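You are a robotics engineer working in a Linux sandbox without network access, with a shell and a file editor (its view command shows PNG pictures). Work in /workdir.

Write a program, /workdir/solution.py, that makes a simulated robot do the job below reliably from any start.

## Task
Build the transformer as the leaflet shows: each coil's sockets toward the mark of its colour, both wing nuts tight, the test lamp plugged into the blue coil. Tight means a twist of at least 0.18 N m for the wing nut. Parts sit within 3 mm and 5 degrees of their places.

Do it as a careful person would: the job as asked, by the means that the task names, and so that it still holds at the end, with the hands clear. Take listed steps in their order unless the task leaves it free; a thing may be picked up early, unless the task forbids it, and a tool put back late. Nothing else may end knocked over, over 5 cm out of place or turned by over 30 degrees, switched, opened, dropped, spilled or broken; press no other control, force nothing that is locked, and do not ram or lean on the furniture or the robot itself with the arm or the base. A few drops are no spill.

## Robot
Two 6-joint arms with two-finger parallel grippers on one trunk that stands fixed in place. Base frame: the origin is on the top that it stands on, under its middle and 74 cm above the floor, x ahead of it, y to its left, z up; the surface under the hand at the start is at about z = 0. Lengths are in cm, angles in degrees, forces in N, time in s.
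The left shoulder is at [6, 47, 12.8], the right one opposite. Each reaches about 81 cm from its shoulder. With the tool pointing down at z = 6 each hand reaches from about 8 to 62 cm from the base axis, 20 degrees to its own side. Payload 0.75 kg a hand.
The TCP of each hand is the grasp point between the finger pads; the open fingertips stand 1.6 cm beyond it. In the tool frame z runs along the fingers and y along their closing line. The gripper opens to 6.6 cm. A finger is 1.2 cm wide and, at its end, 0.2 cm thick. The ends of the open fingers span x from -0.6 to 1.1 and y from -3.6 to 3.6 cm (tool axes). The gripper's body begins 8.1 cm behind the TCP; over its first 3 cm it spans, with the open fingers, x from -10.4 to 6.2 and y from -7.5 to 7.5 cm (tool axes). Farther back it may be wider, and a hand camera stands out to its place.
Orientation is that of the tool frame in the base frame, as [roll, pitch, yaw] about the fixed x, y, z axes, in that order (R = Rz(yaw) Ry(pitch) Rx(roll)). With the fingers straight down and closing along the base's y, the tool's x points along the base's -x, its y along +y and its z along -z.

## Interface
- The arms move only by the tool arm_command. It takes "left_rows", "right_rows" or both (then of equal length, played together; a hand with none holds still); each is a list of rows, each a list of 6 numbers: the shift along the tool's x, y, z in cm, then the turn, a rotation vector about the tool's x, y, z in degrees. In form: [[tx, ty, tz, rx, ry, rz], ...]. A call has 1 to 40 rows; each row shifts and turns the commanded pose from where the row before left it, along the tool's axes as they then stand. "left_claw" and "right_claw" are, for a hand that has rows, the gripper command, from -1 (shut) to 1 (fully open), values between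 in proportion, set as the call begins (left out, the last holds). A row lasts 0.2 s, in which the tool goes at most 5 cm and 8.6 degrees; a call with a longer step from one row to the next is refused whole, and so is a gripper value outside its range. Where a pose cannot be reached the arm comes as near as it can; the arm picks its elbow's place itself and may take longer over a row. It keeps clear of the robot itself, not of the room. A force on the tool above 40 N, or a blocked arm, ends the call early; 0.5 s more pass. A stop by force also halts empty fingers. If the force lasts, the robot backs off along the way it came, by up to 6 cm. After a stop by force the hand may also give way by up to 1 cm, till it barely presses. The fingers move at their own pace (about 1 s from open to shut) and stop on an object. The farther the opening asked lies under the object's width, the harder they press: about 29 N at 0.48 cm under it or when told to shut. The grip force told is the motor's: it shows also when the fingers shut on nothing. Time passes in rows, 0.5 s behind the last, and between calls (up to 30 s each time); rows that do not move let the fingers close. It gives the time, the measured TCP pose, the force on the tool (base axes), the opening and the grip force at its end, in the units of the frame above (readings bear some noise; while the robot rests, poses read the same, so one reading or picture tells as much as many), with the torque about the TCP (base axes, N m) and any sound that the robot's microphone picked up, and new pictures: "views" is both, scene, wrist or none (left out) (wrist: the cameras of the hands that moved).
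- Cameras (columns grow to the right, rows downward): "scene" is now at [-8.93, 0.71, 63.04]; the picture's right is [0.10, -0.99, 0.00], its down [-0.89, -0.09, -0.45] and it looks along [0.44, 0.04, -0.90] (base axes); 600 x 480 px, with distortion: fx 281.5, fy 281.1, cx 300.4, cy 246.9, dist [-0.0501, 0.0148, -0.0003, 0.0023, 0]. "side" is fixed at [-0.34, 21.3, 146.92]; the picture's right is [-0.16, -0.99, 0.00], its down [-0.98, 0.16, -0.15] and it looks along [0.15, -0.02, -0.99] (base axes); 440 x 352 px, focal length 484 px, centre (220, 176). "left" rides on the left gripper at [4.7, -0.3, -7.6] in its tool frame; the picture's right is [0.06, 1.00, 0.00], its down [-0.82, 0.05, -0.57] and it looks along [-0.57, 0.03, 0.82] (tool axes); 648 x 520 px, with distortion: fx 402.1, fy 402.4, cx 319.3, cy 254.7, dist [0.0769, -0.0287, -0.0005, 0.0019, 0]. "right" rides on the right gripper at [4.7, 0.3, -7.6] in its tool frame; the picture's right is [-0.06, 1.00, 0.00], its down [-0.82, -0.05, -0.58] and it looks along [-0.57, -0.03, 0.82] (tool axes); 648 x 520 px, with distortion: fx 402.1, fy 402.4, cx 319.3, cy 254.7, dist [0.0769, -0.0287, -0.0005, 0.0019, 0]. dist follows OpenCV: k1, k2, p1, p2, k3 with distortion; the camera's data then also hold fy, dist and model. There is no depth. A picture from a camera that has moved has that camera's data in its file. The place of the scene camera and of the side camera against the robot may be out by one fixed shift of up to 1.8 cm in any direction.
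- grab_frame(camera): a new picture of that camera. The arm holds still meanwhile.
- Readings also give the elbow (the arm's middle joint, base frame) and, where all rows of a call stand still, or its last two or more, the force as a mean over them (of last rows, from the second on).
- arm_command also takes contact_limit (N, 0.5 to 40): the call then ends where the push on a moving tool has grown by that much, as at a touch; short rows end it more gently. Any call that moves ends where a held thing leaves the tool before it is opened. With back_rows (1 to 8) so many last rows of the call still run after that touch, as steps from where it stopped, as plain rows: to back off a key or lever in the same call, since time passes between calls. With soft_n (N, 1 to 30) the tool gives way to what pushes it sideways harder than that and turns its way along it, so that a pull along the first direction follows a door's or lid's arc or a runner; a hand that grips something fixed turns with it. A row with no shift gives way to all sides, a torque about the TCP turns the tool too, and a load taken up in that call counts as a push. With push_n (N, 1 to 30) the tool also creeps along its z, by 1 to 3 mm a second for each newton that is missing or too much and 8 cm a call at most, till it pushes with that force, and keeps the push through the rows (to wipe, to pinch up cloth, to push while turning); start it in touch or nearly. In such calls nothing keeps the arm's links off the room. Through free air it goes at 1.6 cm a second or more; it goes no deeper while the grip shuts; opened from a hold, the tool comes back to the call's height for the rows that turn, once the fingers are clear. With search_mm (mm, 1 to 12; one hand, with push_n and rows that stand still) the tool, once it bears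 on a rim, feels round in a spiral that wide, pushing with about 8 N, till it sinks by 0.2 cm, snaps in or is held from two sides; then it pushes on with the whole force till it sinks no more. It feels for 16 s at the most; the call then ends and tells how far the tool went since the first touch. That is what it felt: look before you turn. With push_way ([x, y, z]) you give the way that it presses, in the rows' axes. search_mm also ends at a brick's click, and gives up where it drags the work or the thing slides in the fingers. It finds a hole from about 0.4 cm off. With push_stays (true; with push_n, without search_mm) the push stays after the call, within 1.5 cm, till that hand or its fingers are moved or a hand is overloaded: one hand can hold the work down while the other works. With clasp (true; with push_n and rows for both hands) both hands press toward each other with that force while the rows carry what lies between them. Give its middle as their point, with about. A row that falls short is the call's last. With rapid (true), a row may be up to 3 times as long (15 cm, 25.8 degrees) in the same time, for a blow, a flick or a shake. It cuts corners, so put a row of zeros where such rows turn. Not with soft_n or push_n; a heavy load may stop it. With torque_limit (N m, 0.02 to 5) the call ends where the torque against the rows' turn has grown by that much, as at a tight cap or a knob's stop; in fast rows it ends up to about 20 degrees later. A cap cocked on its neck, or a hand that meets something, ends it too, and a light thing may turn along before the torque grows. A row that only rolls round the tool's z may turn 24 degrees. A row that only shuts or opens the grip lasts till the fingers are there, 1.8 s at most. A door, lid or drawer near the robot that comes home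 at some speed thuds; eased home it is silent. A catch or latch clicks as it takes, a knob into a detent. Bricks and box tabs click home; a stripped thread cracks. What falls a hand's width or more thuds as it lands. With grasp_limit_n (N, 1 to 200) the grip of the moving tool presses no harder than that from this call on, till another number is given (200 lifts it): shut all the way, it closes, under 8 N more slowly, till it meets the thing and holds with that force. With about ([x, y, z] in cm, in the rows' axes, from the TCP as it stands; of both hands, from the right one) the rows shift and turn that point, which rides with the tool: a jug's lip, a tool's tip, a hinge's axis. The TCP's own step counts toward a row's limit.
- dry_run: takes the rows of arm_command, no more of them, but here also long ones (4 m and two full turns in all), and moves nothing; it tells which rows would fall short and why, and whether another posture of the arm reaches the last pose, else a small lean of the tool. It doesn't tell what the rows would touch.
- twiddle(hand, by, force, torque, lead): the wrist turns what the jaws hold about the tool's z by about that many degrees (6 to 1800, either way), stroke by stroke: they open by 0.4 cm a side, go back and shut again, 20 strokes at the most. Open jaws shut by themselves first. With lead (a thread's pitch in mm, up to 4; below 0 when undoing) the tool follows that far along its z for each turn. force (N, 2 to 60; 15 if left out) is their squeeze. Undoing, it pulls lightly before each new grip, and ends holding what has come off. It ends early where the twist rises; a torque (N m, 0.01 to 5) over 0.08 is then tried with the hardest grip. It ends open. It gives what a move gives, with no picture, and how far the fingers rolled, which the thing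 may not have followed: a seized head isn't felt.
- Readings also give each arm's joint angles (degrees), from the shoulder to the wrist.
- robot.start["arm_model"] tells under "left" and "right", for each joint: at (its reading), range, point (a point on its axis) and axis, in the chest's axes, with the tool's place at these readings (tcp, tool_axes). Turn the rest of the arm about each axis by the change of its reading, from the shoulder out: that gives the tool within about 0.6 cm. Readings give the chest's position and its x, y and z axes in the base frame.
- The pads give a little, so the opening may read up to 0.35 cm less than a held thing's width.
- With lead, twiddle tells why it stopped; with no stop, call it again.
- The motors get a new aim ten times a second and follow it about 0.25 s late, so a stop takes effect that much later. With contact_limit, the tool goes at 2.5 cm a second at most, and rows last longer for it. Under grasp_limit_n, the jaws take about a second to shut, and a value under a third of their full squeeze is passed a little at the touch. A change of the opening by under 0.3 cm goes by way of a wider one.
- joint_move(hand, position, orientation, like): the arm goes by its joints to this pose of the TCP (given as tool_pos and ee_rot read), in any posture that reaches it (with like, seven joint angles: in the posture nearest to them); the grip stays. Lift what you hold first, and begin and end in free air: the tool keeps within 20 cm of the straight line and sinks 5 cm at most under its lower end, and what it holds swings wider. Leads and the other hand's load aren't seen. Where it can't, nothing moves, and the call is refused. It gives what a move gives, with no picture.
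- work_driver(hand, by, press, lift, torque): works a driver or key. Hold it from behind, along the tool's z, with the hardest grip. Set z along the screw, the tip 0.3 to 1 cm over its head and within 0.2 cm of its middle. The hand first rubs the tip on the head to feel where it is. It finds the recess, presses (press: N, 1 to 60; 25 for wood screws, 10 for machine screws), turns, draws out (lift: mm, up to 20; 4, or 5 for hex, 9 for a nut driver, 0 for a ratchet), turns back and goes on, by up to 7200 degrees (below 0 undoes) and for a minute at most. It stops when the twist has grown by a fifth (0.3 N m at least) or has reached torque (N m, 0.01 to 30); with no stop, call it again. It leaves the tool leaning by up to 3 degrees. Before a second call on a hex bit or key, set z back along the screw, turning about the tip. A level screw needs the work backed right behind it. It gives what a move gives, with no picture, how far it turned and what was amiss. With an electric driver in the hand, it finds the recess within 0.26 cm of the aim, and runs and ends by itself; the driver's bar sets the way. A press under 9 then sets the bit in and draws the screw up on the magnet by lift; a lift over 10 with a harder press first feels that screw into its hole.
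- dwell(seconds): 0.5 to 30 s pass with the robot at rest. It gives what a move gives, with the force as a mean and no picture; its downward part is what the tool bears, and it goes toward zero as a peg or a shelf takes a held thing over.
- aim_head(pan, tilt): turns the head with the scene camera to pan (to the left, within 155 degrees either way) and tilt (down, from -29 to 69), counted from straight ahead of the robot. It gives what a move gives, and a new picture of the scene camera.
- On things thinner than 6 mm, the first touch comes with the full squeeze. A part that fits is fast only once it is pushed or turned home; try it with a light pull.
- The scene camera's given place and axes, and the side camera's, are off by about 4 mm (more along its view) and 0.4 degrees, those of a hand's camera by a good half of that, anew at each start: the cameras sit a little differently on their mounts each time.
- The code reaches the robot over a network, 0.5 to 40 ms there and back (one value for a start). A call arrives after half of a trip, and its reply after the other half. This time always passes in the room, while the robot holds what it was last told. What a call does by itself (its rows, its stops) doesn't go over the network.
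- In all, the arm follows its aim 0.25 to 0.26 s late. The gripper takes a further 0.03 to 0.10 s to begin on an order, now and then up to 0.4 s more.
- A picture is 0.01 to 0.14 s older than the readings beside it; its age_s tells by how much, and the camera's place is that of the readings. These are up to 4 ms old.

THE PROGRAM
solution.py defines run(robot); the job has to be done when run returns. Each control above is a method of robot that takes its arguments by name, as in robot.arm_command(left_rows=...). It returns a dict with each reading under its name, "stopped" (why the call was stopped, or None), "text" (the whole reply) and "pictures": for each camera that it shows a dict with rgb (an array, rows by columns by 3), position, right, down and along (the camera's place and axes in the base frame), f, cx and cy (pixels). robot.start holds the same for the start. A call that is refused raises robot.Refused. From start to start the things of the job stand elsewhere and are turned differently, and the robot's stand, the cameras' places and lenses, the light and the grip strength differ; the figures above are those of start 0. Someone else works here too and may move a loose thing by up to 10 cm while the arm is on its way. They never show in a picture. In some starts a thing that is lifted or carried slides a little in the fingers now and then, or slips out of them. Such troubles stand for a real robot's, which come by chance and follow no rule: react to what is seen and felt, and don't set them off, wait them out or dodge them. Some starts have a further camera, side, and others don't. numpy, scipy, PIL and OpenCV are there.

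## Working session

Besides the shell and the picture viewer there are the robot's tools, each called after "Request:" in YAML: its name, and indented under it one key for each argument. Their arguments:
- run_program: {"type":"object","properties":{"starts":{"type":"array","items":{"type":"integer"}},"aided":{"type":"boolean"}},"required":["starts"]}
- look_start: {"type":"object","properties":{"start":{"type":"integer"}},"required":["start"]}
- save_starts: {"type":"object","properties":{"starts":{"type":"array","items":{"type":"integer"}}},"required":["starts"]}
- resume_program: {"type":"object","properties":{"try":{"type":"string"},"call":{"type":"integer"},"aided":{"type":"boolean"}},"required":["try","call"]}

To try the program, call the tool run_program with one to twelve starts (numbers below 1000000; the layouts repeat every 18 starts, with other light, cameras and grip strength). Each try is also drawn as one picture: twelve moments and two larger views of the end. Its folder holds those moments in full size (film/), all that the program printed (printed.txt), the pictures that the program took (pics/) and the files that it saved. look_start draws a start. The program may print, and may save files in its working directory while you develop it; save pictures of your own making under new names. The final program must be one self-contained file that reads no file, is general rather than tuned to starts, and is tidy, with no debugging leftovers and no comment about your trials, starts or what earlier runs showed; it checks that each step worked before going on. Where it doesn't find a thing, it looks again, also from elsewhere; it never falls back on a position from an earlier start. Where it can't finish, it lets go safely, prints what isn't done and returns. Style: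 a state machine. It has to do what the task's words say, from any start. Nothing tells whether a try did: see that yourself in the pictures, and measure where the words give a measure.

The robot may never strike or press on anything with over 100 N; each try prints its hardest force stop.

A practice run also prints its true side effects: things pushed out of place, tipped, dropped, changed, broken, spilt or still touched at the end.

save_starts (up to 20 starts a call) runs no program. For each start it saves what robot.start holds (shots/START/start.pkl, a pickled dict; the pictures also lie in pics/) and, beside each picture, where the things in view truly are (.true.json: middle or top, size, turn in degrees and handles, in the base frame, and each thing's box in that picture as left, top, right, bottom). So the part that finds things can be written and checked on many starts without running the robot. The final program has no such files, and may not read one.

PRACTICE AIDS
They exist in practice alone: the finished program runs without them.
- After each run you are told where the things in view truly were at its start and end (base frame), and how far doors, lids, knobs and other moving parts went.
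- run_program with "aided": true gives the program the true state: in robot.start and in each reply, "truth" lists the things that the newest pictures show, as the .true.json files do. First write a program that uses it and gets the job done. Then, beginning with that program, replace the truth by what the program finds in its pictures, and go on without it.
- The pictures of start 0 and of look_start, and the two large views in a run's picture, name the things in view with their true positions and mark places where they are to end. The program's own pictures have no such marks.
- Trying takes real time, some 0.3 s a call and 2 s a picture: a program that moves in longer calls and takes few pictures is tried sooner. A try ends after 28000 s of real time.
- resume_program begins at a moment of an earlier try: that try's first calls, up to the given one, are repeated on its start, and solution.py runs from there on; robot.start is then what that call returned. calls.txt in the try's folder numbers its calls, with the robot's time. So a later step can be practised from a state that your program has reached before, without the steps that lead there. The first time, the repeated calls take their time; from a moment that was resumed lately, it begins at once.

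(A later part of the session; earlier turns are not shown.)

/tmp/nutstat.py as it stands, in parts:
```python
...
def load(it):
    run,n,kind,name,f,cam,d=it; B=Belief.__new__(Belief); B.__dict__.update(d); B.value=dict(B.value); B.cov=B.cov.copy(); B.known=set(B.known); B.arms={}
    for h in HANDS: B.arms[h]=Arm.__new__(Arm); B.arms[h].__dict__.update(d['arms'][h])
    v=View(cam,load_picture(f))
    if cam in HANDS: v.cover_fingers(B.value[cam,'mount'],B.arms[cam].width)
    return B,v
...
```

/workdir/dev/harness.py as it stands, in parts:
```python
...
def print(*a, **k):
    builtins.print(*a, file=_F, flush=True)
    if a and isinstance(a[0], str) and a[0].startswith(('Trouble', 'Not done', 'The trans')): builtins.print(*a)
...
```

```bash
cd /workdir && cat src/60_hand.py src/70_job.py
```

```text
# ------------------------------------------------------------------------------------------ handling

SEATED = 0.2
FIRST_TWIST, TIGHT = 0.14, 0.42
REGRIP_OPENING = 4.8
FEELS = 0.12 * np.array([[0, 0], [0, 0], [1, 0], [-1, 0], [0, 1], [0, -1], [2, 0], [-2, 0]])


def entered(name):
    """The level over its seat at which a part has gone in; nuts and lamp are then still to be fastened."""
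    return 0.85 if name in NUTS else 0.6 if name == "lamp" else SEATED


class Handler:
    """Picks things up, sets them in, screws them on and lets go of them."""

    def __init__(self, rig):
        self.rig, self.arms, self.belief, self.planner = rig, rig.arms, rig.belief, Planner(rig)

    def travel(self, hand, goal, opening=None):
        opening = None if hand in self.belief.holder.values() else opening
        width = max(self.arms[hand].width, opening or 0)
        self.rig.go(hand, *self.planner.route(hand, goal, width), opening=opening)

    def rise(self, hand, height):
        tool = self.belief[hand]
        self.rig.go(hand, raised(tool, min(height, 2.5)), self.planner.in_reach(hand, raised(tool, height)), stride=1.2)

    def sight(self, hand, name, shift, turn):
        """Looks at a thing that may have shifted and turned by so much."""
        self.belief.loosen(name, spread(shift, turn))
        if not seen(name, self.belief.observe(self.rig.picture(hand), [name])):
            raise Lost(name, "isn't where it was")

    def approach(self, name, grasp):
        """Brings the open fingers round a thing."""
        rig, belief, hand = self.rig, self.belief, grasp.hand
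        self.travel(hand, self.planner.in_reach(hand, raised(belief[name] @ grasp.tool, 5)), FULL_OPENING)
        self.sight(hand, name, [0.3, 0.3, 0.02], [0.1, 0.1, 3])
        rig.go(hand, raised(belief[name] @ grasp.tool, 2.5), raised(belief[name] @ grasp.tool, 0.5), stride=1.2,
               opening=min(grasp.handle.width + 1.6, FULL_OPENING))
        self.sight(hand, name, [0.1, 0.1, 0.01], [0.1, 0.1, 1])

    def take(self, name, grasp, tolerance=0.13):
        """Shuts the fingers on a thing, which lines it up with them."""
        belief, hand, handle = self.belief, grasp.hand, grasp.handle
        goal = belief[name] @ grasp.tool
        self.rig.settle(hand, goal, goal[:3, 3], spread([0.7, 0.7, 1], 0.04), tolerance)
        self.rig.grip(hand, 0)
        self.rig.heard = ""
        if not self.gripped(grasp):
            raise Lost(name, "wasn't caught by the fingers")
        belief.attach(name, hand)
        belief.loosen(name, spread([0.08, 0.4, 0.05], [4, 1, 6]))
        held, change = belief.entry(name)
        axis, offset = held[:3, :3] @ handle.axis, held[:3, :3] @ handle.centre
        swing = np.degrees(np.cross(axis, np.sign(axis[1]) * Y))
        belief.tell((lever(offset) @ change)[[1, 3, 5]], [-held[1, 3] - offset[1], swing[0], swing[2]],
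                    [0.04, 0.7, 0.7])

    def gripped(self, grasp):
        return -0.4 < self.arms[grasp.hand].width - grasp.handle.width < 0.15

    def check_hold(self, name, grasp, shift=0.03, turn=0.4):
        """Looks how a thing sits in the fingers. Tells whether the picture shows the work well, too."""
        view = self.rig.picture(grasp.hand)
        fits = self.belief.follow(view, name, shift, turn)
        DEBUG("held", {k: np.round(v, 2) for k, v in fits.items()})
        fit, weight = pooled(self.belief.observe(view), self.belief.work())
        if not (seen(name, fits) and self.gripped(grasp)):
            raise Trouble(f"the {name} has slipped")
        return fit > FOUND + 0.05 and weight > 40

    def check_from_afar(self, name, grasp):
        """Looks at the work and a held thing with the other two cameras."""
        shown = False
        for camera in ("scene", OTHER[grasp.hand]):
            view = self.rig.picture(camera)
            shown |= seen("stand", self.belief.observe(view))
            DEBUG("before", self.belief.relative(name, grasp.seat.base), self.belief.doubt(name, grasp.seat.base)[:3])
            fits = self.belief.absorb(view, [name], 3)
            DEBUG("afar", np.round(pooled(fits, [name]), 2), self.belief.relative(name, grasp.seat.base), self.belief.doubt(name, grasp.seat.base)[:3])
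        if not shown:
            raise Lost("stand", "isn't where it was")

    def level(self, name, seat):
        return (inv(self.planner.goal(seat)) @ self.belief[name])[2, 3]

    def aim(self, name, seat, height):
        """For a held thing at a height over a seat: the tool's pose, the point that counts, the errors' weights."""
        place, swing = raised(self.planner.goal(seat), height), 0.015 * SHAPES[name].radius
        return place @ inv(self.belief.value[name]), place[:3, 3], spread([1, 1, 0.35], [max(swing, 0.04), 0.04, swing])

    def lower(self, name, seat, to, stride, pushes):
        """Lowers a held thing step by step, pushing a little harder where it sticks. Tells whether it got there."""
        stalls = 0
        while (before := self.level(name, seat)) > to and stalls < pushes and "snap" not in self.rig.heard:
            height = max(before - stride, to - 0.2) - 0.4 * stalls
            self.rig.step(self.belief.holder[name], *self.aim(name, seat, height), free=False)
            stalls = stalls + 1 if before - self.level(name, seat) < 0.08 else 0
            DEBUG("level", inv(self.planner.goal(seat)) @ self.belief[name])
        return before <= to

    def put_down(self, name, grasp):
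        """Stands a held thing on the board."""
        hand, seat = grasp.hand, grasp.seat
        self.travel(hand, self.planner.in_reach(hand, self.aim(name, seat, 2.5)[0]))
        self.belief.follow(view := self.rig.picture(hand), name, 0.08, 1.5)
        self.belief.observe(view)
        self.rig.go(hand, self.aim(name, seat, 0.8)[0], stride=0.7)
        self.lower(name, seat, -0.15, 0.5, 1)

    def set_in(self, name, grasp):
        """Brings a held thing over its seat and lowers it, feeling whether it goes in."""
        rig, hand, seat = self.rig, grasp.hand, grasp.seat
        self.travel(hand, self.planner.in_reach(hand, self.aim(name, seat, seat.entry + 2)[0]))
        if not self.check_hold(name, grasp, 0.08, 1.5):
            self.check_from_afar(name, grasp)
        axes, height = rot(Z, yaw_of(self.belief.relative(hand, seat.base) @ pose(R=DOWN)))[:, :2], seat.entry
        for feel in FEELS:
            tried = seat._replace(place=shifted(seat.place, axes @ feel))
            rig.go(hand, self.aim(name, tried, height + 0.6)[0], stride=0.7)
            rig.settle(hand, *self.aim(name, tried, height + 0.3), 0.1, 4)
            self.check_hold(name, grasp)
            rig.settle(hand, *self.aim(name, tried, height + 0.25), 0.05)
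            DEBUG("hover", inv(self.planner.goal(seat)) @ self.belief[name], self.belief.doubt(name, seat.base))
            if self.lower(name, tried, seat.entry - 0.35, 0.35, 2):
                self.lower(name, seat, 0.03, 0.6, 1 if name in NUTS else 2)
            self.belief.jostled(seat.base)
            self.check_hold(name, grasp, 0.05, 1)
            DEBUG("end", inv(self.planner.goal(seat)) @ self.belief[name])
            if self.level(name, seat) < entered(name):
                return
            self.check_from_afar(name, grasp)
            height = max(self.level(name, seat), seat.entry)
        raise Trouble(f"the {name} doesn't go in")

    def push_home(self, name, grasp):
        """Pushes a plug in until it snaps or goes no deeper."""
        self.lower(name, grasp.seat, -1, 0.3, 5)
        self.belief.jostled(grasp.seat.base)
        self.check_hold(name, grasp, 0.05, 1)
        if "snap" not in self.rig.heard and self.level(name, grasp.seat) > SEATED:
            raise Trouble(f"the {name} doesn't go home")

    def square_up(self, name, grasp, seat):
        """Steers the part that a held plug sits in square onto its own seat, from which the push may have turned it."""
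        part, square = grasp.seat.base, Seat(seat.base, seat.place @ grasp.seat.place, 0)
        for _ in range(3):
            DEBUG("square", inv(self.planner.goal(seat)) @ self.belief[part], inv(self.planner.goal(square)) @ self.belief[name])
            if abs(yaw_of(inv(self.planner.goal(seat)) @ self.belief[part])) < 2:
                break
            self.rig.settle(grasp.hand, *self.aim(name, square, self.level(name, square)), 0.06, 2)
            self.belief.jostled(part)
            self.check_hold(name, grasp, 0.05, 1)

    def let_go(self, name, grasp):
        """Opens the fingers and draws them off."""
        if name in self.belief.holder:
            self.belief.detach(name)
        self.rig.grip(grasp.hand, min(grasp.handle.width + 0.7, FULL_OPENING))
        self.rise(grasp.hand, 5.5)
        self.rig.grip(grasp.hand, FULL_OPENING)

    def sight_on_stud(self, name, grasp):
        """Looks at a nut on its stud, which may have turned any way."""
        belief, view = self.belief, self.rig.picture(grasp.hand)
        level = np.clip(self.level(name, grasp.seat), 0, entered(name))
        belief.cov = belief.cov + belief.sway(0.02, 0.2)
        belief.observe(view, [name])
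        guesses = [("stand", raised(seat.place, level), spread([0.05, 0.05, 0.12], [0.7, 0.7, 6]))
                   for seat in variants(name, grasp.seat, 12)]
        if not belief.discover([view], name, guesses):
            raise Lost(name, "isn't on its stud")
        DEBUG("nut", belief.relative(name, "stand"), belief.relative(grasp.hand, name))

    def stroke(self, name, grasp):
        """Gives a held nut up to half a turn. Tells whether it met resistance."""
        try:
            self.rig.roll(grasp.hand, min(180, self.arms[grasp.hand].roll_left()), 12, torque_limit=FIRST_TWIST)
        except Stopped:
            return True
        return False

    def regrip(self, name, grasp, degrees):
        """Lets go of a nut on its stud, turns the hand by so much and takes the nut anew."""
        belief, hand = self.belief, grasp.hand
        belief.detach(name)
        self.rig.grip(hand, REGRIP_OPENING)
        self.rig.roll(hand, degrees, 23)
        self.sight_on_stud(name, grasp)
        if abs(gap(belief[name] @ grasp.tool, belief[hand])[5]) > 90:
            belief.value[name] = belief.value[name] @ turned(180)
        self.take(name, grasp, 0.2)

    def tighten(self, name, grasp):
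        """Takes a nut by its hub, where the fingers can't slip past its wings, and twists it tight."""
        arm, hub = self.arms[grasp.hand], grasp._replace(handle=HUB, tool=turned(90) @ grasp.tool)
        self.regrip(name, hub, -90 if arm.roll_left() < 200 else 90)
        if self.level(name, grasp.seat) > SEATED:
            raise Trouble(f"the {name} binds before it is down")
        while arm.twist() < TIGHT:
            if arm.roll_left() < 5 or not self.gripped(hub):
                raise Trouble(f"the {name} doesn't come tight")
            self.rig.roll(grasp.hand, 5, 5, pause=2)
# ----------------------------------------------------------------------------------------------- job

ORDER = ("core", "red coil", "blue coil", "yoke", "clamp bar", *NUTS, "lamp")
FASTENED = (*NUTS, "lamp")
WORK_AREA = np.array([[10, -35], [55, 35]])
HEAD_AIMS = [(0, 58), (20, 52), (-20, 52), (0, 66), (0, 45)]
ASIDE = np.array([30, 32, 26])
LOOKOUTS = [(-1.5, 27, 23), (-11, 25, 22), (9, 25, 22), (-2, 16, 24), (-11, 14, 22), (7, 14, 22), (-2, 36, 24)]
WAITING = (-1.5, 35, 23)
MOST_TROUBLES, MOST_STROKES = 8, 24


class Job:
    """The state machine. Each state is a method that gives the next state."""

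    def __init__(self, robot):
        self.rig = Rig(robot)
        self.handler = Handler(self.rig)
        self.robot, self.belief, self.planner = robot, self.rig.belief, self.handler.planner
        self.name, self.grasp, self.red_side, self.located = ORDER[0], None, None, False
        self.built, self.studs, self.handled, self.troubles = {}, {}, set(), collections.Counter()

    def run(self, state):
        while state:
            try:
                DEBUG(self.hook(state))
                state = state()
            except (Trouble, self.robot.Refused) as trouble:
                print(f"Trouble at the {self.name}: {trouble}.")
                if isinstance(trouble, Lost) and trouble.name == "stand":
                    self.located = False
                elif isinstance(trouble, Lost):
                    self.belief.note_ghost(trouble.name)
                    self.drop(trouble.name)
                self.troubles[self.name] += 1
                state = self.recover if self.troubles[self.name] <= MOST_TROUBLES else self.give_up

    # Helpers

    def drop(self, name):
        """Gives up what was known of a thing's place."""
        self.belief.forget(name)
        self.built.pop(name, None)

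    def seat(self, name):
        """Where a part belongs."""
        if name == "core":
            return Seat("stand", pose(), 2.0)
        if name.endswith("coil"):
            upon = turned(180 * round(yaw_of(self.belief.relative("core", "stand")) / 180))
            return Seat("core", upon @ pose([0, LIMB * self.red_side * (1 if name == "red coil" else -1), 2]), 4.6)
        if name == "yoke":
            return Seat("core", pose(CORE_HEIGHT * Z), 0.6)
        if name == "clamp bar":
            return Seat("stand", pose(BAR_LEVEL * Z), STUD_TOP - BAR_LEVEL)
        if name == "lamp":
            return Seat("blue coil", pose(SOCKETS), LAMP_PINS)
        level = BAR_LEVEL + BAR_THICKNESS
        return Seat("stand", pose([0, POST * self.studs[name], level]), STUD_TOP - level)

    def offset(self, name):
        return inv(self.planner.goal(self.seat(name))) @ self.belief[name]

    def in_place(self, name):
        """Whether a part sits in its seat, though it may still have to be fastened."""
        T = self.offset(name)
        yaw = 0 if name in NUTS else wrap(yaw_of(T), 180 if SHAPES[name].symmetric else 360)
        return norm(T[:2, 3]) < 0.3 and abs(T[2, 3]) < entered(name) + 0.1 and max(tilt_of(T), abs(yaw)) < 5

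    def share_studs(self):
        """Gives each nut the stud on its side."""
        sides = [self.belief.relative(name, "stand")[1, 3] if name in self.belief.known else 0 for name in NUTS]
        self.studs = dict(zip(NUTS, (1, -1) if sides[0] > sides[1] else (-1, 1)))

    def station(self, hand, place):
        """Takes a hand over its end of the board, looking along it."""
        board, side = self.belief["board"], self.rig.arms[hand].side
        yaw = wrap(yaw_of(board), 180)
        goal = hand_pose(board[:3, 3] + rot(Z, yaw) @ (np.array(place) * [1, side, 1]), yaw - 90 * side)
        if norm(gap(goal, self.belief[hand]) * spread(1, 0.1)) > 2:
            self.handler.travel(hand, self.planner.in_reach(hand, goal), FULL_OPENING)

    def guesses(self, name):
        """The ways in which a part that has been handled may sit in its seat."""
        if name not in self.handled or self.seat(name).base not in self.belief.known:
            return []
        return [(seat.base, raised(seat.place, level), spread([0.05, 0.05, 0.15], [1, 1, 5]))
                for seat in variants(name, self.seat(name), 12) for level in ((0.1, 0.45) if name in NUTS else (0,))]

    def area(self, name, margin):
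        """The corners of the ground that a thing covers."""
        points = apply(self.belief[name], SHAPES[name].frame)[:, :2]
        return np.array([points.min(0) - margin, points.max(0) + margin])

    def rests(self, name):
        """The ways in which a part may lie, the likeliest first, each with the area where it may."""
        level, board, fixture = self.belief["board"][2, 3], self.area("board", 2), FIXTURES.get(name)
        found = [(pose(level * Z), board)]
        if fixture:
            area = self.area(fixture, 0) if fixture in self.belief.known else board
            found.insert(0, (pose((level - SHAPES[fixture].lo[2]) * Z), area))
        if name in self.handled:
            found.append((pose(self.belief["stand"][2, 3] * Z), self.area("stand", 0)))
            found += [(raised(T, level), board) for T in toppled(name)]
        return found

    def read_marks(self, views):
        """Which of the stand's marks is the red one."""
        lead = 0
        for view, side in itertools.product(views, (1, -1)):
            points = MARK * [1, side, 1] + np.outer(np.linspace(-2.2, 2.2, 9), Y)
            points = apply(inv(self.belief.camera(view)[0]) @ self.belief["stand"], points)
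            for pixel in view.pixel(points[view.shows(points)]):
                lead += side * (view.colour(pixel[None], [RED], 2) - view.colour(pixel[None], [BLUE], 2))
        return np.sign(lead) if abs(lead) > 3 else None

    def look_over(self, lookout):
        """Takes pictures of the board from both ends and from the head, and drops what they don't show."""
        for hand in HANDS:
            self.station(hand, lookout)
        views, support = [self.rig.picture(camera) for camera in (*HANDS, "scene")], collections.Counter()
        for view in views[::-1]:
            for name, (fit, weight) in self.belief.observe(view).items():
                support[name] += (fit - FOUND + 0.1) * weight / SHAPES[name].weight
        DEBUG("support", {k: round(float(v), 2) for k, v in support.items()}, self.hook(views))
        if support["stand"] < 0:
            raise Lost("stand", "isn't where it was")
        for name in PARTS:
            if support[name] < -0.1:
                self.drop(name)
        return views

    def free_hand(self):
        """Opens the working hand and draws it off."""
        if self.name in self.belief.holder:
            self.belief.forget(self.name)
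        if self.grasp and self.rig.arms[self.grasp.hand].width < FULL_OPENING - 0.3:
            self.rig.grip(self.grasp.hand, min(self.grasp.handle.width + 1, FULL_OPENING))
            self.handler.rise(self.grasp.hand, 5)

    def carries(self):
        """Whether the working hand holds a part that isn't in its seat."""
        return self.name in self.belief.holder and self.handler.gripped(self.grasp) and not self.in_place(self.name)

    def back_off(self):
        """Lifts a held part clear of its seat."""
        offset = self.offset(self.name)
        if norm(offset[:2, 3]) < 1:
            self.handler.rise(self.grasp.hand, 1.5 + max(self.seat(self.name).entry - offset[2, 3], 0))

    def grasp_for_board(self):
        """The present grasp, with a place near by for standing the part."""
        return self.grasp._replace(seat=self.planner.nearest_spot(self.name, self.grasp))

    # States

    def locate(self):
        """Finds the stand and the board with the head's camera."""
        belief = self.belief
        for hand, arm in self.rig.arms.items():
            self.handler.travel(hand, hand_pose(ASIDE * [1, arm.side, 1], -45 * arm.side), FULL_OPENING)
        for pan, tilt in HEAD_AIMS:
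            self.rig.call("aim_head", pan=pan, tilt=tilt)
            belief.loosen("scene", spread(0.2, 0.3))
            views = [self.rig.picture("scene")]
            if not belief.discover(views, "stand", (), [(pose(PLATE_TOP * Z), WORK_AREA)]):
                continue
            for name, place in self.built.items():
                belief.mount(name, "stand", place, spread(0.03, 0.2))
            rests = [(pose(BOARD_TOP * Z), self.area("stand", 2))]
            if "board" in belief.known or belief.discover(views, "board", (), rests):
                self.located = True
                return self.survey
        raise Trouble("the stand and its board aren't to be seen")

    def survey(self):
        """Looks for the parts, from other places too while the next one isn't found."""
        belief = self.belief
        for lookout in LOOKOUTS:
            views = self.look_over(lookout)
            self.red_side = self.red_side or self.read_marks(views)
            for name in PARTS:
                if name not in belief.known and belief.discover(views, name, self.guesses(name), self.rests(name)):
                    if name in FIXTURES and name not in self.handled and belief.relative(name, "board")[2, 3] > 0.5:
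                        belief.mount(FIXTURES[name], name, pose(), spread(0.1, 0.1))
            if self.red_side and self.name in belief.known:
                return self.carry if belief.holder else self.choose
        raise Trouble(f"the {self.name} isn't to be seen")

    def choose(self):
        """Takes the leaflet's first step that isn't done, and plans its grasp."""
        todo = [name for name in ORDER if name not in self.built]
        if not todo:
            return self.inspect
        name = self.name = todo[0]
        if name not in self.belief.known:
            return self.survey
        if name in NUTS and not self.studs:
            self.share_studs()
        if self.in_place(name) and name not in FASTENED:
            return self.confirm
        self.grasp = self.planner.next_grasp(name, self.seat(name))
        DEBUG("grasp", self.grasp.hand, self.grasp.tool, self.grasp.seat.base, self.grasp.seat.place)
        return self.pick

    def pick(self):
        name, grasp = self.name, self.grasp
        self.station(OTHER[grasp.hand], WAITING)
        self.handler.approach(name, grasp)
        self.handled.add(name)
        self.handler.take(name, grasp)
        if name in FASTENED and self.in_place(name):
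            return self.screw if name in NUTS else self.plug
        self.handler.rise(grasp.hand, 2.5)
        self.handler.check_hold(name, grasp, 0.1, 2)
        return self.carry

    def carry(self):
        return self.put_down if self.grasp.seat.base == "board" else self.place

    def put_down(self):
        self.handler.put_down(self.name, self.grasp)
        return self.release

    def place(self):
        self.handler.set_in(self.name, self.grasp)
        return self.screw if self.name in NUTS else self.plug if self.name == "lamp" else self.release

    def release(self):
        self.handler.let_go(self.name, self.grasp)
        self.handler.sight(self.grasp.hand, self.name, 0.08, 1.5)
        DEBUG("released", self.offset(self.name))
        return self.choose

    def screw(self):
        for _ in range(MOST_STROKES):
            if self.handler.stroke(self.name, self.grasp):
                return self.tighten
            self.handler.regrip(self.name, self.grasp, -180)
        raise Trouble(f"the {self.name} doesn't run down")

    def tighten(self):
        self.handler.tighten(self.name, self.grasp)
        self.handler.let_go(self.name, self.grasp)
        self.handler.sight_on_stud(self.name, self.grasp)
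        return self.confirm

    def plug(self):
        self.handler.push_home(self.name, self.grasp)
        self.handler.square_up(self.name, self.grasp, self.seat(self.grasp.seat.base))
        self.handler.let_go(self.name, self.grasp)
        self.handler.sight(self.grasp.hand, self.name, 0.08, 1.5)
        return self.confirm if self.in_place(self.name) else self.choose

    def confirm(self):
        """Notes a part as built in, resting flat on its seat."""
        name, seat, T = self.name, self.seat(self.name), self.offset(self.name)
        flat, change = self.belief.between(self.belief.thing(seat.base), self.belief.thing(name))
        self.belief.loosen(name, spread([0, 0, 0.2], [2, 2, 0]))
        error = gap(seat.place @ turned(yaw_of(T)), flat)
        self.belief.tell(change[2:5], error[2:5], [0.02, 0.15, 0.15])
        self.built[name] = self.belief.relative(name, "stand")
        return self.choose

    def recover(self):
        """Gets the hands clear. A held part is stood on the board, unless it is the lamp or the stand is lost."""
        if not self.carries():
            self.free_hand()
        else:
            self.back_off()
            if self.located and self.name != "lamp":
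                self.grasp = self.grasp_for_board()
                return self.put_down
        return self.survey if self.located else self.locate

    def inspect(self):
        """Looks the finished work over with the hands clear."""
        self.look_over(LOOKOUTS[0])
        return self.finish if len(self.built) == len(ORDER) else self.choose

    def finish(self):
        print("The transformer is built.")

    def give_up(self):
        with contextlib.suppress(Trouble, self.robot.Refused):
            if self.carries():
                self.back_off()
                self.handler.put_down(self.name, self.grasp_for_board())
        with contextlib.suppress(Trouble, self.robot.Refused):
            self.free_hand()
        print("Not done:", ", ".join(name for name in ORDER if name not in self.built))


def run(robot):
    job = Job(robot)
    job.run(job.locate)
```

```bash
cd /workdir && cat dev/mk.py dev/ld.py dev/drop.py dev/ed.py dev/p.sh; ls dev; ls runs | tail; ps aux | grep python | head; cat /tmp/cands.py /tmp/dropset.py
```

```text
#!/usr/bin/env python
"""mk.py tail [run call]: dev build; mk.py final"""
import sys,glob,base64
src=''.join(open(f).read()+'\n\n' for f in sorted(glob.glob('/workdir/src/*.py'))).rstrip()+'\n'
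import re
src=re.sub(r'\n{4,}','\n\n\n',src)
if sys.argv[1]=='final': src=re.sub(r'(?m)^ *DEBUG\(.*\n','',src)
else:
    state=None
    if len(sys.argv)>2: state=base64.b64encode(open(glob.glob(f'/workdir/runs/{sys.argv[2]}*/s{int(sys.argv[3]):04d}.pkl')[0],'rb').read())
    src+=open('/workdir/dev/dbg.py').read()+open('/workdir/dev/harness.py').read()+open(f'/workdir/dev/{sys.argv[1]}.py').read()+f'\nSTATE={state!r}\n'
compile(src,'s','exec'); open('/workdir/solution.py','w').write(src); print(len(src.split('\n')),'lines')
import sys,time,pickle,glob; sys.path.insert(0,'/workdir/dev')
from mont import mont
exec(''.join(open(f).read() for f in sorted(glob.glob('/workdir/src/*.py'))+['/workdir/dev/dbg.py']))
np.set_printoptions(suppress=True,linewidth=220,precision=2)
def log(run): return pickle.load(open(glob.glob(f'/workdir/runs/{run}*/log.pkl')[0],'rb'))
def start(n): return pickle.load(open(f'/workdir/shots/{n}/start.pkl','rb'))

def state(run,n):
    d=pickle.load(open(glob.glob(f'/workdir/runs/{run}*/s{n:04d}.pkl')[0],'rb')); rig=Rig.__new__(Rig); rig.arms={}
    for h in HANDS: rig.arms[h]=Arm.__new__(Arm); rig.arms[h].__dict__.update(d['arms'][h])
    rig.belief=Belief.__new__(Belief); rig.belief.__dict__.update(d['belief']); rig.belief.arms=rig.arms; rig.belief.__dict__.setdefault('ghosts',[]); rig.more=d['more']
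    return rig
def views(run,n):
    out=[]
    for d in pickle.load(open(glob.glob(f'/workdir/runs/{run}*/v{n:04d}.pkl')[0],'rb')):
        v=View.__new__(View); v.__dict__.update(d); v.image=np.float32(v.image); out.append(v)
    return out
import json
def pictures(run):
    """call number -> picture dict"""
    d=glob.glob(f'/workdir/runs/{run}*')[0]; files=sorted(glob.glob(d+'/pics/*.png'),key=lambda f:int(f.split('/')[-1].split('_')[0]))
    calls=[e for e in log(run) if e[1] in ('grab_frame','aim_head')]; files=files[len(files)-len(calls):]
    assert len(files)==len(calls),(len(files),len(calls))
    return {e[0]:f for e,f in zip(calls,files) if e[1]=='grab_frame'}
def load_picture(f):
    j=json.load(open(f[:-4]+'.json')); j['rgb']=cv2.imread(f)[:,:,::-1]; return j
def replay(run,rig,first,last):
    """yields (n, view or None, entry) after feeding the readings"""
    P=pictures(run)
    for e in log(run):
        if first<e[0]<=last:
            for hand,arm in rig.arms.items() if e[1]!='grab_frame' else ():
                before=arm.reading; arm.read(e[3]); rig.belief.moved(hand,gap(arm.reading,before))
            v=None
            if e[0] in P:
                c=e[2]['camera']; v=View(c,load_picture(P[e[0]]))
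                if c in HANDS: v.cover_fingers(rig.belief.value[c,'mount'],rig.arms[c].width)
            yield e[0],v,e
def main(rig, more):
    global Rig
    R = Rig; Rig = lambda r: rig; job = Job(rig.robot); Rig = R
    B = rig.belief; H = job.handler
    rng = np.random.default_rng(int(abs(rig.arms['left'].reading[:3, 3]).sum() * 1000))
    def hook(state):
        if isinstance(state, list): return dumpviews(rig, state) or ''
    job.hook = hook
    job.locate(); job.name = 'second nut'; job.survey()
    for name in ['first nut', 'second nut', 'lamp', 'yoke', 'clamp bar', 'blue coil', 'red coil', 'first nut', 'second nut']:
        if name not in B.known or tilt_of(B[name]) > 5: continue
        job.name = name
        try:
            cost, grasp = job.planner.best_grasp(name, B[name], [Seat('stand', raised(B.relative(name, 'stand'), 0), 0)])
            if not grasp: continue
            job.grasp = grasp; hand = grasp.hand
            job.station(OTHER[hand], WAITING)
            H.approach(name, grasp); job.handled.add(name); H.take(name, grasp); H.rise(hand, 2.5)
            start = B[hand]
            over = B['stand'][:3, 3] + [0, 0, 13]
            goal = job.planner.in_reach(hand, shifted(start, over - B[name][:3, 3]))
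            path = [start]
            for g in job.planner.route(hand, goal, 4): path += rig.arms[hand].line(path[-1], g, 1.0)
            k = max(1, int(rng.uniform(0.1, 0.6) * len(path)))
            rig.go(hand, *path[1:k + 1:3], path[k])
            print('DROP', name, ps(B[name]))
            at = B[name]; B.forget(name)
            rig.go(hand, path[min(k + 5, len(path) - 1)], stride=2.0, opening=min(grasp.handle.width + 1, 6.6))
            H.rise(hand, 5)
        except Trouble as t:
            print('Trouble', t); B.forget(name); job.free_hand()
        views = job.look_over(LOOKOUTS[0])
        dump(rig, 'dropped ' + name, name=name); truth(rig.robot, name)
        if 'nut' in name and name not in B.known: B.discover(views, name, (), job.rests(name)[:1])
import glob
def P(p): return glob.glob(f'/workdir/src/{p}*.py')[0]
def sub(p,old,new):
    p=P(p); s=open(p).read(); assert s.count(old)==1,(p,old,s.count(old)); open(p,'w').write(s.replace(old,new))
def between(p,a,b,new):
    p=P(p); s=open(p).read(); i=s.index(a); j=s.index(b,i) if b else len(s); open(p,'w').write(s[:i]+new+s[j:])
#!/bin/bash
d=$(ls -d /workdir/runs/${1:-*}* | tail -1); echo $d
cut -c1-${W:-200} $d/dev.txt | sed 's/arm_com //; s/ M\[[^]]*, \([^],]*\)\]/ Mz\1/; s/ w[0-9.]* g[0-9]* $//'
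base.py
bench.py
cal.pkl
calfing.py
calib.py
dbg.py
drop.py
e1.py
e2.py
e3.py
e4.py
e5.py
ed.py
fit0.py
fitlamp.py
geo.py
harness.py
job.py
kin0.py
ld.py
lg.py
mk.py
mont.py
p.sh
shapes0.py
slides.py
view0.py
x1.py
x2.py
x3.py
x4.py
x5.py
x6.py
019_start6
019_start9
020_start0
020_start1
020_start2
020_start4
020_start5
020_start6
020_start7
020_start8
agent     5585  0.0  0.0   4320  2656 ?        S    21:58   0:00 grep python
import sys; part=int(sys.argv[1])
exec(open('/tmp/dropset.py').read().split("if __name__")[0])
DEBUG=lambda *a:None
def rests(job,name):
    B=job.belief; ground=[(B['board'][2,3],job.area('board',5)),(B['stand'][2,3],job.area('stand',0))]
    out=[(raised(T,l),a,'%d/%d'%(i,j)) for j,(l,a) in enumerate(ground) for i,T in enumerate(attitudes(name))]
    if name in FIXTURES: out.insert(0,(pose((B['board'][2,3]-SHAPES[FIXTURES[name]].lo[2])*Z),job.area(FIXTURES[name],1),'fix'))
    for o in B.known.intersection(PARTS)-{name}:
        if SHAPES[o].radius>3: out.append((raised(attitudes(name)[0],apply(B[o],SHAPES[o].frame)[:,2].max()),job.area(o,0),'on '+o))
    return out
res=[]
for k,(run,n,name,tr) in enumerate(cases()):
    if k%2!=part: continue
    job=job_for(run,n,name); B=job.belief; V=views(run,n); B.forget(name); value,cov=dict(B.value),B.cov.copy(); C=[]; t0=time.process_time(); ts=0
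    for rest,area,tag in rests(job,name):
        for vi,v in enumerate(V):
            t=time.process_time(); found=B.search(v,name,rest,area); ts+=time.process_time()-t
            for rank,T in enumerate(found):
                for sig in (FRESH,LEANING) if rank<3 else (FRESH,):
                    B.mount(name,'stand',inv(B['stand'])@T,sig); fits=[]
                    for w in sorted(V,key=lambda o:o is not v):
                        f=B.absorb(w,[name],3*(sig is LEANING)).get(name,(0,0)); fits.append((f[0],f[1]/SHAPES[name].weight))
                        if w is v and (f[0]<0.45 or not B.colour_agrees(w,name)): break
                    err=min([(norm(centre(B,name)-c),abs(min(tilt_of(B[name])-ti,(180-tilt_of(B[name])-ti) if kind_of(name) in('yoke','bar') else 999,key=abs))) for c,y,ti in tr] or [(99,99)])
                    C.append((tag,vi,rank,sig is LEANING,fits,err,B[name].copy()))
                    B.value,B.cov=dict(value),cov.copy(); B.forget(name)
    res.append((run,n,name,tr,C))
    ev=lambda c:sum((f-.5)*w for f,w in c[4]) if len(c[4])==3 else -9
    out=[]
    for lean in (False,True):
        c=max((c for c in C if c[3]==lean),key=ev); out.append('%s v%d r%d ev %.2f err %.1f %.0f'%(c[0],c[1],c[2],ev(c),*c[5]))
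    print(run,n,name,[(t[0][2],t[2]) for t in tr],'|',' || '.join(out),'| %.0fs search %.0fs'%(time.process_time()-t0,ts),flush=True)
    pickle.dump(res,open(f'/tmp/cands{part}.pkl','wb'))
exec(open('/workdir/dev/ld.py').read())
import re
TN={'core':'iron core','yoke':'iron yoke','lamp':'test lamp','first nut':'wing nut','second nut':'wing nut'}
def cases(prefix='020'):
    out=[]
    for d in sorted(glob.glob(f'/workdir/runs/{prefix}_*')):
        run=d.split('/')[-1]; txt=open(d+'/dev.txt').read()
        for m in re.finditer(r'== STATE (\d+) dropped (.*)\n((?:   TRUE.*\n)*)',txt):
            tr=[(np.array(eval(a)),float(b),float(c)) for a,b,c in re.findall(r'TRUE [a-z ]+(\[.*?\]) (\S+) (\S+)',m[3])]
            out.append((run,int(m[1]),m[2],tr))
    return out
def job_for(run,n,name):
    rig=state(run,n); job=Job.__new__(Job); job.rig=rig; job.belief=rig.belief; job.planner=Planner(rig); job.name=name; job.handled={name}; job.built={}; job.red_side=1; job.studs={NUTS[0]:1,NUTS[1]:-1}
    return job
def centre(B,name): return apply(B[name],{'lamp':[0,0,1.13]}.get(name,SHAPES[name].middle))
if __name__=='__main__':
    for name in ('first nut','lamp','core','yoke','red coil'):
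        for T in attitudes(name): print(name,ps(T),'centre z',apply(T,{'lamp':[0,0,1.13]}.get(name,SHAPES[name].middle))[2]+1)
    print(len(cases()))
```

```bash
cd /workdir && cat /tmp/c0.txt; echo; cat /tmp/c1.txt; cat dev/harness.py dev/job.py dev/dbg.py
```

```text
020_start0 25 first nut [(np.float64(2.0), 0.0), (np.float64(2.0), 0.0)] | 0/0 v1 r5 ev 0.51 err 0.4 0 || 3/0 v0 r0 ev 0.26 err 34.6 170 | 33s search 14s
020_start0 57 lamp [(np.float64(3.6), 90.0)] | 0/1 v0 r2 ev 0.29 err 0.1 0 || 0/1 v2 r0 ev 0.72 err 0.3 0 | 47s search 23s
020_start0 91 blue coil [(np.float64(3.1), 0.0)] | 0/0 v0 r0 ev 0.97 err 0.4 0 || 0/0 v0 r0 ev 0.98 err 0.4 0 | 56s search 39s
020_start0 124 second nut [(np.float64(2.0), 0.0), (np.float64(1.7), 124.0)] | 2/0 v0 r4 ev 0.24 err 0.4 0 || 2/0 v1 r0 ev 0.31 err 0.4 4 | 28s search 14s
020_start1 42 second nut [(np.float64(2.0), 0.0), (np.float64(3.8), 180.0)] | 0/0 v2 r11 ev 0.15 err 15.7 180 || 0/0 v0 r1 ev 0.14 err 33.7 167 | 35s search 16s
020_start1 76 yoke [(np.float64(2.4), 54.0)] | 2/0 v1 r2 ev 0.10 err 9.8 36 || 0/0 v1 r0 ev 0.13 err 34.6 24 | 26s search 13s
020_start1 112 blue coil [(np.float64(3.1), 0.0)] | 0/0 v1 r1 ev 0.97 err 0.3 0 || 0/0 v0 r2 ev 0.98 err 0.3 0 | 57s search 41s
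020_start2 25 first nut [(np.float64(3.8), 0.0), (np.float64(2.0), 0.0)] | 0/1 v2 r3 ev 0.58 err 0.4 0 || 0/1 v1 r1 ev 0.66 err 0.4 4 | 32s search 14s
020_start2 57 lamp [(np.float64(2.8), 130.0)] | 2/0 v2 r0 ev 0.14 err 0.4 40 || 0/0 v1 r2 ev 0.30 err 1.0 52 | 42s search 21s
020_start2 92 clamp bar [(np.float64(2.9), 9.0)] | fix v1 r1 ev 0.32 err 0.9 9 || 0/0 v0 r0 ev 0.56 err 0.6 2 | 14s search 7s
020_start2 124 red coil [(np.float64(7.3), 0.0)] | 4/1 v2 r0 ev -0.03 err 3.5 180 || 0/1 v0 r2 ev 0.92 err 0.5 0 | 51s search 34s
020_start4 25 first nut [(np.float64(2.0), 0.0), (np.float64(2.0), 0.0)] | 0/0 v1 r3 ev 0.44 err 0.3 0 || 0/0 v2 r1 ev 0.25 err 33.1 13 | 34s search 15s
020_start4 57 lamp [(np.float64(2.8), 130.0)] | 3/0 v2 r2 ev 0.77 err 0.2 0 || 3/0 v2 r2 ev 0.80 err 0.2 0 | 44s search 23s
020_start4 86 clamp bar [(np.float64(2.2), 0.0)] | fix v0 r0 ev 0.64 err 0.2 0 || fix v1 r0 ev 0.64 err 0.2 4 | 14s search 7s
020_start4 119 red coil [(np.float64(6.6), 32.0)] | 4/0 v2 r0 ev 0.02 err 3.6 148 || 0/1 v1 r0 ev 0.83 err 0.1 0 | 54s search 38s
020_start5 25 first nut [(np.float64(2.0), 0.0), (np.float64(2.0), 0.0)] | 0/0 v1 r5 ev 0.32 err 0.1 0 || 1/0 v2 r0 ev 0.26 err 34.2 105 | 33s search 14s

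020_start0 41 second nut [(np.float64(2.0), 0.0), (np.float64(2.0), 0.0)] | 0/0 v1 r4 ev 0.45 err 0.4 0 || 3/0 v0 r0 ev 0.31 err 35.9 170 | 34s search 15s
020_start0 75 yoke [(np.float64(3.0), 12.0)] | 2/0 v0 r0 ev 0.26 err 11.6 78 || 0/0 v1 r0 ev 0.88 err 0.3 0 | 24s search 12s
020_start0 107 red coil [(np.float64(3.6), 90.0)] | 2/0 v2 r0 ev 0.71 err 0.4 0 || 2/0 v2 r0 ev 0.72 err 0.4 0 | 55s search 40s
020_start1 25 first nut [(np.float64(2.0), 0.0), (np.float64(2.0), 0.0)] | 0/0 v1 r1 ev 0.46 err 0.5 0 || 0/0 v1 r1 ev 0.39 err 0.5 3 | 34s search 16s
020_start1 58 lamp [(np.float64(3.6), 38.0)] | 3/0 v1 r1 ev 0.15 err 1.1 92 || 3/0 v1 r1 ev 0.40 err 0.6 97 | 45s search 24s
020_start1 93 clamp bar [(np.float64(4.0), 22.0)] | fix v0 r0 ev 0.10 err 1.9 22 || fix v2 r1 ev 0.55 err 0.4 2 | 15s search 8s
020_start1 128 red coil [(np.float64(3.1), 0.0)] | 0/0 v2 r0 ev 0.87 err 0.2 0 || 0/0 v2 r0 ev 0.88 err 0.2 0 | 56s search 42s
020_start2 41 second nut [(np.float64(3.8), 0.0), (np.float64(2.0), 0.0)] | 0/1 v1 r1 ev 0.57 err 0.5 0 || 0/1 v2 r2 ev 0.61 err 0.5 2 | 33s search 14s
020_start2 73 yoke [(np.float64(2.0), 90.0)] | 2/0 v2 r3 ev 0.39 err 0.6 0 || on clamp bar v2 r0 ev 0.25 err 14.5 72 | 23s search 11s
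020_start2 108 blue coil [(np.float64(3.1), 0.0)] | 0/0 v2 r0 ev 0.92 err 0.5 0 || 0/0 v2 r0 ev 0.96 err 0.5 0 | 53s search 36s
020_start2 136 second nut [(np.float64(3.8), 0.0), (np.float64(1.8), 90.0)] | 0/1 v1 r4 ev 0.51 err 0.5 0 || 0/1 v0 r1 ev 0.52 err 0.5 3 | 27s search 14s
020_start4 41 second nut [(np.float64(2.0), 0.0), (np.float64(2.0), 0.0)] | 0/0 v2 r11 ev 0.51 err 0.3 0 || 3/0 v2 r1 ev 0.16 err 32.7 160 | 35s search 16s
020_start4 73 yoke [(np.float64(2.0), 0.0)] | 0/0 v1 r0 ev 0.77 err 0.2 0 || 0/0 v1 r0 ev 0.80 err 0.2 0 | 25s search 12s
020_start4 102 blue coil [(np.float64(3.1), 0.0)] | 0/0 v2 r0 ev 0.99 err 0.1 0 || 0/0 v1 r0 ev 0.99 err 0.1 1 | 55s search 38s
020_start4 135 second nut [(np.float64(2.0), 0.0), (np.float64(2.2), 15.0)] | 0/0 v1 r4 ev 0.36 err 0.2 15 || 2/1 v2 r0 ev 0.19 err 26.0 124 | 27s search 14s

# ---- dev harness
import pickle, base64, time as _time, builtins, traceback
np.set_printoptions(suppress=True, linewidth=220, precision=2)
_F = open('dev.txt', 'w')
def print(*a, **k):
    builtins.print(*a, file=_F, flush=True)
    if a and isinstance(a[0], str) and a[0].startswith(('Trouble', 'Not done', 'The trans')): builtins.print(*a)
class Spy:
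    def __init__(s, robot, n=0):
        s.r, s.start, s.Refused, s.n, s.log, s.truth, s.rig = robot, robot.start, robot.Refused, n, [], robot.start.get('truth'), None
    def __getattr__(s, k):
        def f(**a):
            try: r = getattr(s.r, k)(**a)
            finally: s.n += 1
            if r.get('truth'): s.truth = r['truth']
            s.log.append((s.n, k, a, {q: v for q, v in r.items() if q != 'pictures'}, {h: x.command for h, x in s.rig.arms.items()} if s.rig else None))
            if k not in ('grab_frame', 'aim_head', 'dry_run'):
                h = a.get('hand') or ('left' if 'left_rows' in a else 'right')
                extra = [l for l in r['text'].split('\n') if not l.startswith(('left_', 'right_', 'chest', 'head', 'time_s', 'left joints', 'right joints')) and l.strip()]
                print('  #%d %.0fs %s %s p%s F%s M%s w%.2f g%.0f %s' % (s.n, r['time_s'], k[:7], h[0], r[h + '_tool_pos'], r[h + '_contact_force'], r[h + '_moment'], r[h + '_grip_width'], r[h + '_grip_force'], extra or r['stopped'] or ''))
            return r
        return f
TRUE = {'iron core': 'core', 'iron yoke': 'yoke', 'test lamp': 'lamp', 'core stand': 'stand', 'red coil': 0, 'blue coil': 0, 'clamp bar': 0, 'wing nut': 0}
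def truth(spy, *names):
    names = ['wing nut' if 'nut' in n else n for n in names]
    for t in spy.truth or []:
        if t['name'] in TRUE and (not names or (TRUE[t['name']] or t['name']) in names): print('   TRUE', t['name'], t['centre'], t['yaw'], t['tilt'], t['foot_top_z'])
def watch(rig):
    spy = rig.robot; spy.rig = rig
    old = Belief.observe
    def observe(b, view, unsure=()):
        f = old(b, view, unsure)
        print('  #%d look %s' % (spy.n, view.camera), ' '.join('%s %.2f/%d' % (n, *v) for n, v in f.items()), *['| %s %s' % (n, ps(b.value[n])) for n in b.holder])
        if unsure and f.get(unsure[0], (0, 0))[0] < FOUND: truth(spy, *unsure)
        cv2.imwrite('o%04d%s.jpg' % (spy.n, view.camera[0]), overlay(b, view, label=str(spy.n)), [1, 80])
        return f
    Belief.observe = observe
def dump(rig, tag, **more):
    b = rig.belief
    pickle.dump(dict(n=rig.robot.n, arms={h: a.__dict__ for h, a in rig.arms.items()}, belief={k: v for k, v in b.__dict__.items() if k != 'arms'}, more=more), open('s%04d.pkl' % rig.robot.n, 'wb'))
    print('== STATE', rig.robot.n, tag)
def dumpviews(rig, views):
    pickle.dump([dict(v.__dict__, image=np.uint8(v.image), cache={}) for v in views], open('v%04d.pkl' % rig.robot.n, 'wb'))
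def restore(robot):
    d = pickle.loads(base64.b64decode(STATE))
    rig = Rig.__new__(Rig); rig.robot = Spy(robot, d['n']); rig.arms = {}
    for h in HANDS:
        rig.arms[h] = Arm.__new__(Arm); rig.arms[h].__dict__.update(d['arms'][h])
    rig.belief = Belief.__new__(Belief); rig.belief.__dict__.update(d['belief']); rig.belief.arms = rig.arms
    return rig, d['more']
def run(robot):
    rig, more = restore(robot) if STATE else (Rig(Spy(robot)), None)
    watch(rig)
    try: main(rig, more)
    except Exception: print(traceback.format_exc()); raise
    finally:
        pickle.dump(rig.robot.log, open('log.pkl', 'wb')); print('cpu', _time.process_time())
def main(rig, more):
    global Rig
    R = Rig; Rig = lambda r: rig; job = Job(rig.robot); Rig = R
    def hook(state):
        if isinstance(state, list): return dumpviews(rig, state) or ''
        d = {k: v for k, v in job.__dict__.items() if k not in ('rig', 'handler', 'robot', 'belief', 'planner', 'hook', 'grasp')}
        g = job.grasp and (job.grasp.hand, tuple(job.grasp.handle), job.grasp.tool, tuple(job.grasp.seat))
        if state.__name__ in ('confirm', 'recover', 'place', 'put_down', 'screw', 'release', 'tighten', 'plug'): truth(rig.robot, job.name, 'stand')
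        dump(rig, '%s %s' % (state.__name__, job.name), job=d, grasp=g, state=state.__name__)
    job.hook = hook
    state = job.locate
    if more:
        job.__dict__.update(more['job']); g = more['grasp']; state = getattr(job, more['state'])
        job.grasp = g and Grasp(g[0], Handle(*g[1]), g[2], Seat(*g[3]))
    job.run(state)
def overlay(b,view,names=None,label=''):
    im=cv2.resize(np.ascontiguousarray(np.uint8(view.image)[:,:,::-1]),None,fx=2,fy=2,interpolation=cv2.INTER_CUBIC)
    names=list(b.known)+([view.camera] if view.camera in HANDS else []) if names is None else names
    cam=b.camera(view)
    for n,rows in b.visible(view,names).items():
        px,nr,_=view.project(b.between(cam,b.thing(n))[0],rows)
        for p,q in zip(px,nr):
            t=q[::-1]*[1,-1]; a,c=(p+.25-t*1.2)*2*16,(p+.25+t*1.2)*2*16
            cv2.line(im,tuple(int(v) for v in a),tuple(int(v) for v in c),(0,255,255) if n in b.holder else (0,255,0),1,cv2.LINE_AA,4)
    if view.camera in HANDS: im=np.ascontiguousarray(im[::-1,::-1])
    cv2.putText(im,label,(5,30),0,.9,(255,0,255),2)
    return im
def DEBUG(*a): a[0] is None or print('    ',*[ps(v) if getattr(v,'shape',0)==(4,4) else v for v in a])
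def ps(T): return '(%.2f %.2f %.2f | %.1f %.1f %.1f)'%(*T[:3,3],*Rotation.from_matrix(T[:3,:3]).as_euler('xyz',degrees=True))
```

```bash
cd /workdir && cat > /tmp/an.py <<'E'
import pickle,numpy as np
R=pickle.load(open('/tmp/cands0.pkl','rb'))+pickle.load(open('/tmp/cands1.pkl','rb'))
for run,n,name,tr,C in sorted(R,key=lambda r:r[2].split()[-1]):
    s='%s %3d %-10s %-22s'%(run[4:],n,name,[(round(float(t[0][2]),1),int(t[2])) for t in tr])
    for b in (0.5,0.42):
        ev=lambda c:sum((f-b)*w for f,w in c[4]) if len(c[4])==3 and c[4][0][0]>=0.5 else -9
        s+=' ||'
        for lean in (False,True):
            T=[ev(c) for c in C if c[3]==lean and c[5][0]<0.8 and c[5][1]<20]; F=[ev(c) for c in C if c[3]==lean and not(c[5][0]<0.8 and c[5][1]<20)]
            s+=' T%5.2f F%5.2f |'%(max(T+[-1]),max(F+[-1]))
    print(s)
E
python /tmp/an.py
```

```text
start2  92 clamp bar  [(2.9, 9)]             || T-1.00 F 0.32 | T 0.56 F 0.37 | || T-1.00 F 0.48 | T 0.79 F 0.59 |
start4  86 clamp bar  [(2.2, 0)]             || T 0.64 F 0.28 | T 0.64 F 0.27 | || T 0.88 F 0.51 | T 0.88 F 0.47 |
start1  93 clamp bar  [(4.0, 22)]            || T-1.00 F 0.10 | T 0.55 F 0.13 | || T-1.00 F 0.25 | T 0.77 F 0.31 |
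start0  91 blue coil  [(3.1, 0)]             || T 0.97 F 0.30 | T 0.98 F 0.30 | || T 1.22 F 0.48 | T 1.23 F 0.47 |
start1 112 blue coil  [(3.1, 0)]             || T 0.97 F 0.13 | T 0.98 F 0.12 | || T 1.23 F 0.34 | T 1.24 F 0.33 |
start2 124 red coil   [(7.3, 0)]             || T-1.00 F-0.03 | T 0.92 F 0.18 | || T-1.00 F 0.07 | T 1.18 F 0.40 |
start4 119 red coil   [(6.6, 32)]            || T-1.00 F 0.02 | T 0.83 F 0.05 | || T-1.00 F 0.14 | T 1.07 F 0.16 |
start0 107 red coil   [(3.6, 90)]            || T 0.71 F 0.01 | T 0.72 F 0.04 | || T 0.87 F 0.14 | T 0.89 F 0.16 |
start1 128 red coil   [(3.1, 0)]             || T 0.87 F 0.16 | T 0.88 F 0.14 | || T 1.13 F 0.29 | T 1.14 F 0.30 |
start2 108 blue coil  [(3.1, 0)]             || T 0.92 F 0.31 | T 0.96 F 0.31 | || T 1.17 F 0.49 | T 1.22 F 0.49 |
start4 102 blue coil  [(3.1, 0)]             || T 0.99 F 0.19 | T 0.99 F 0.20 | || T 1.24 F 0.41 | T 1.25 F 0.41 |
start0  57 lamp       [(3.6, 90)]            || T 0.27 F 0.18 | T 0.72 F 0.39 | || T 0.45 F 0.35 | T 0.93 F 0.56 |
start2  57 lamp       [(2.8, 130)]           || T 0.04 F 0.14 | T 0.17 F 0.30 | || T 0.17 F 0.36 | T 0.34 F 0.50 |
start4  57 lamp       [(2.8, 130)]           || T 0.77 F 0.21 | T 0.80 F 0.26 | || T 0.97 F 0.40 | T 0.99 F 0.45 |
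start1  58 lamp       [(3.6, 38)]            || T-1.00 F 0.13 | T-1.00 F 0.40 | || T-1.00 F 0.34 | T-1.00 F 0.55 |
start0  25 first nut  [(2.0, 0), (2.0, 0)]   || T 0.51 F 0.12 | T-1.00 F 0.26 | || T 0.74 F 0.29 | T-1.00 F 0.45 |
start0 124 second nut [(2.0, 0), (1.7, 124)] || T 0.24 F 0.06 | T 0.31 F 0.23 | || T 0.39 F 0.22 | T 0.46 F 0.45 |
start1  42 second nut [(2.0, 0), (3.8, 180)] || T 0.02 F 0.15 | T-1.00 F 0.14 | || T 0.15 F 0.25 | T-1.00 F 0.35 |
start2  25 first nut  [(3.8, 0), (2.0, 0)]   || T 0.58 F 0.07 | T 0.66 F 0.21 | || T 0.80 F 0.23 | T 0.89 F 0.41 |
start4  25 first nut  [(2.0, 0), (2.0, 0)]   || T 0.44 F 0.06 | T 0.07 F 0.25 | || T 0.67 F 0.22 | T 0.29 F 0.43 |
start5  25 first nut  [(2.0, 0), (2.0, 0)]   || T 0.32 F 0.06 | T-1.00 F 0.26 | || T 0.54 F 0.20 | T-1.00 F 0.44 |
start0  41 second nut [(2.0, 0), (2.0, 0)]   || T 0.45 F 0.11 | T-1.00 F 0.31 | || T 0.68 F 0.32 | T-1.00 F 0.45 |
start1  25 first nut  [(2.0, 0), (2.0, 0)]   || T 0.46 F 0.03 | T 0.39 F 0.15 | || T 0.69 F 0.17 | T 0.61 F 0.33 |
start2  41 second nut [(3.8, 0), (2.0, 0)]   || T 0.57 F 0.09 | T 0.61 F 0.25 | || T 0.79 F 0.23 | T 0.83 F 0.42 |
start2 136 second nut [(3.8, 0), (1.8, 90)]  || T 0.51 F 0.13 | T 0.52 F 0.23 | || T 0.73 F 0.28 | T 0.74 F 0.43 |
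start4  41 second nut [(2.0, 0), (2.0, 0)]   || T 0.51 F 0.17 | T-0.00 F 0.16 | || T 0.72 F 0.22 | T 0.21 F 0.34 |
start4 135 second nut [(2.0, 0), (2.2, 15)]  || T 0.36 F 0.08 | T-1.00 F 0.19 | || T 0.56 F 0.26 | T-1.00 F 0.36 |
start1  76 yoke       [(2.4, 54)]            || T-1.00 F 0.10 | T-1.00 F 0.13 | || T-1.00 F 0.19 | T-1.00 F 0.32 |
start0  75 yoke       [(3.0, 12)]            || T-1.00 F 0.26 | T 0.88 F 0.36 | || T-1.00 F 0.40 | T 1.12 F 0.50 |
start2  73 yoke       [(2.0, 90)]            || T 0.39 F 0.15 | T-1.00 F 0.25 | || T 0.56 F 0.27 | T-1.00 F 0.42 |
start4  73 yoke       [(2.0, 0)]             || T 0.77 F 0.11 | T 0.80 F 0.28 | || T 0.99 F 0.21 | T 1.03 F 0.45 |
```

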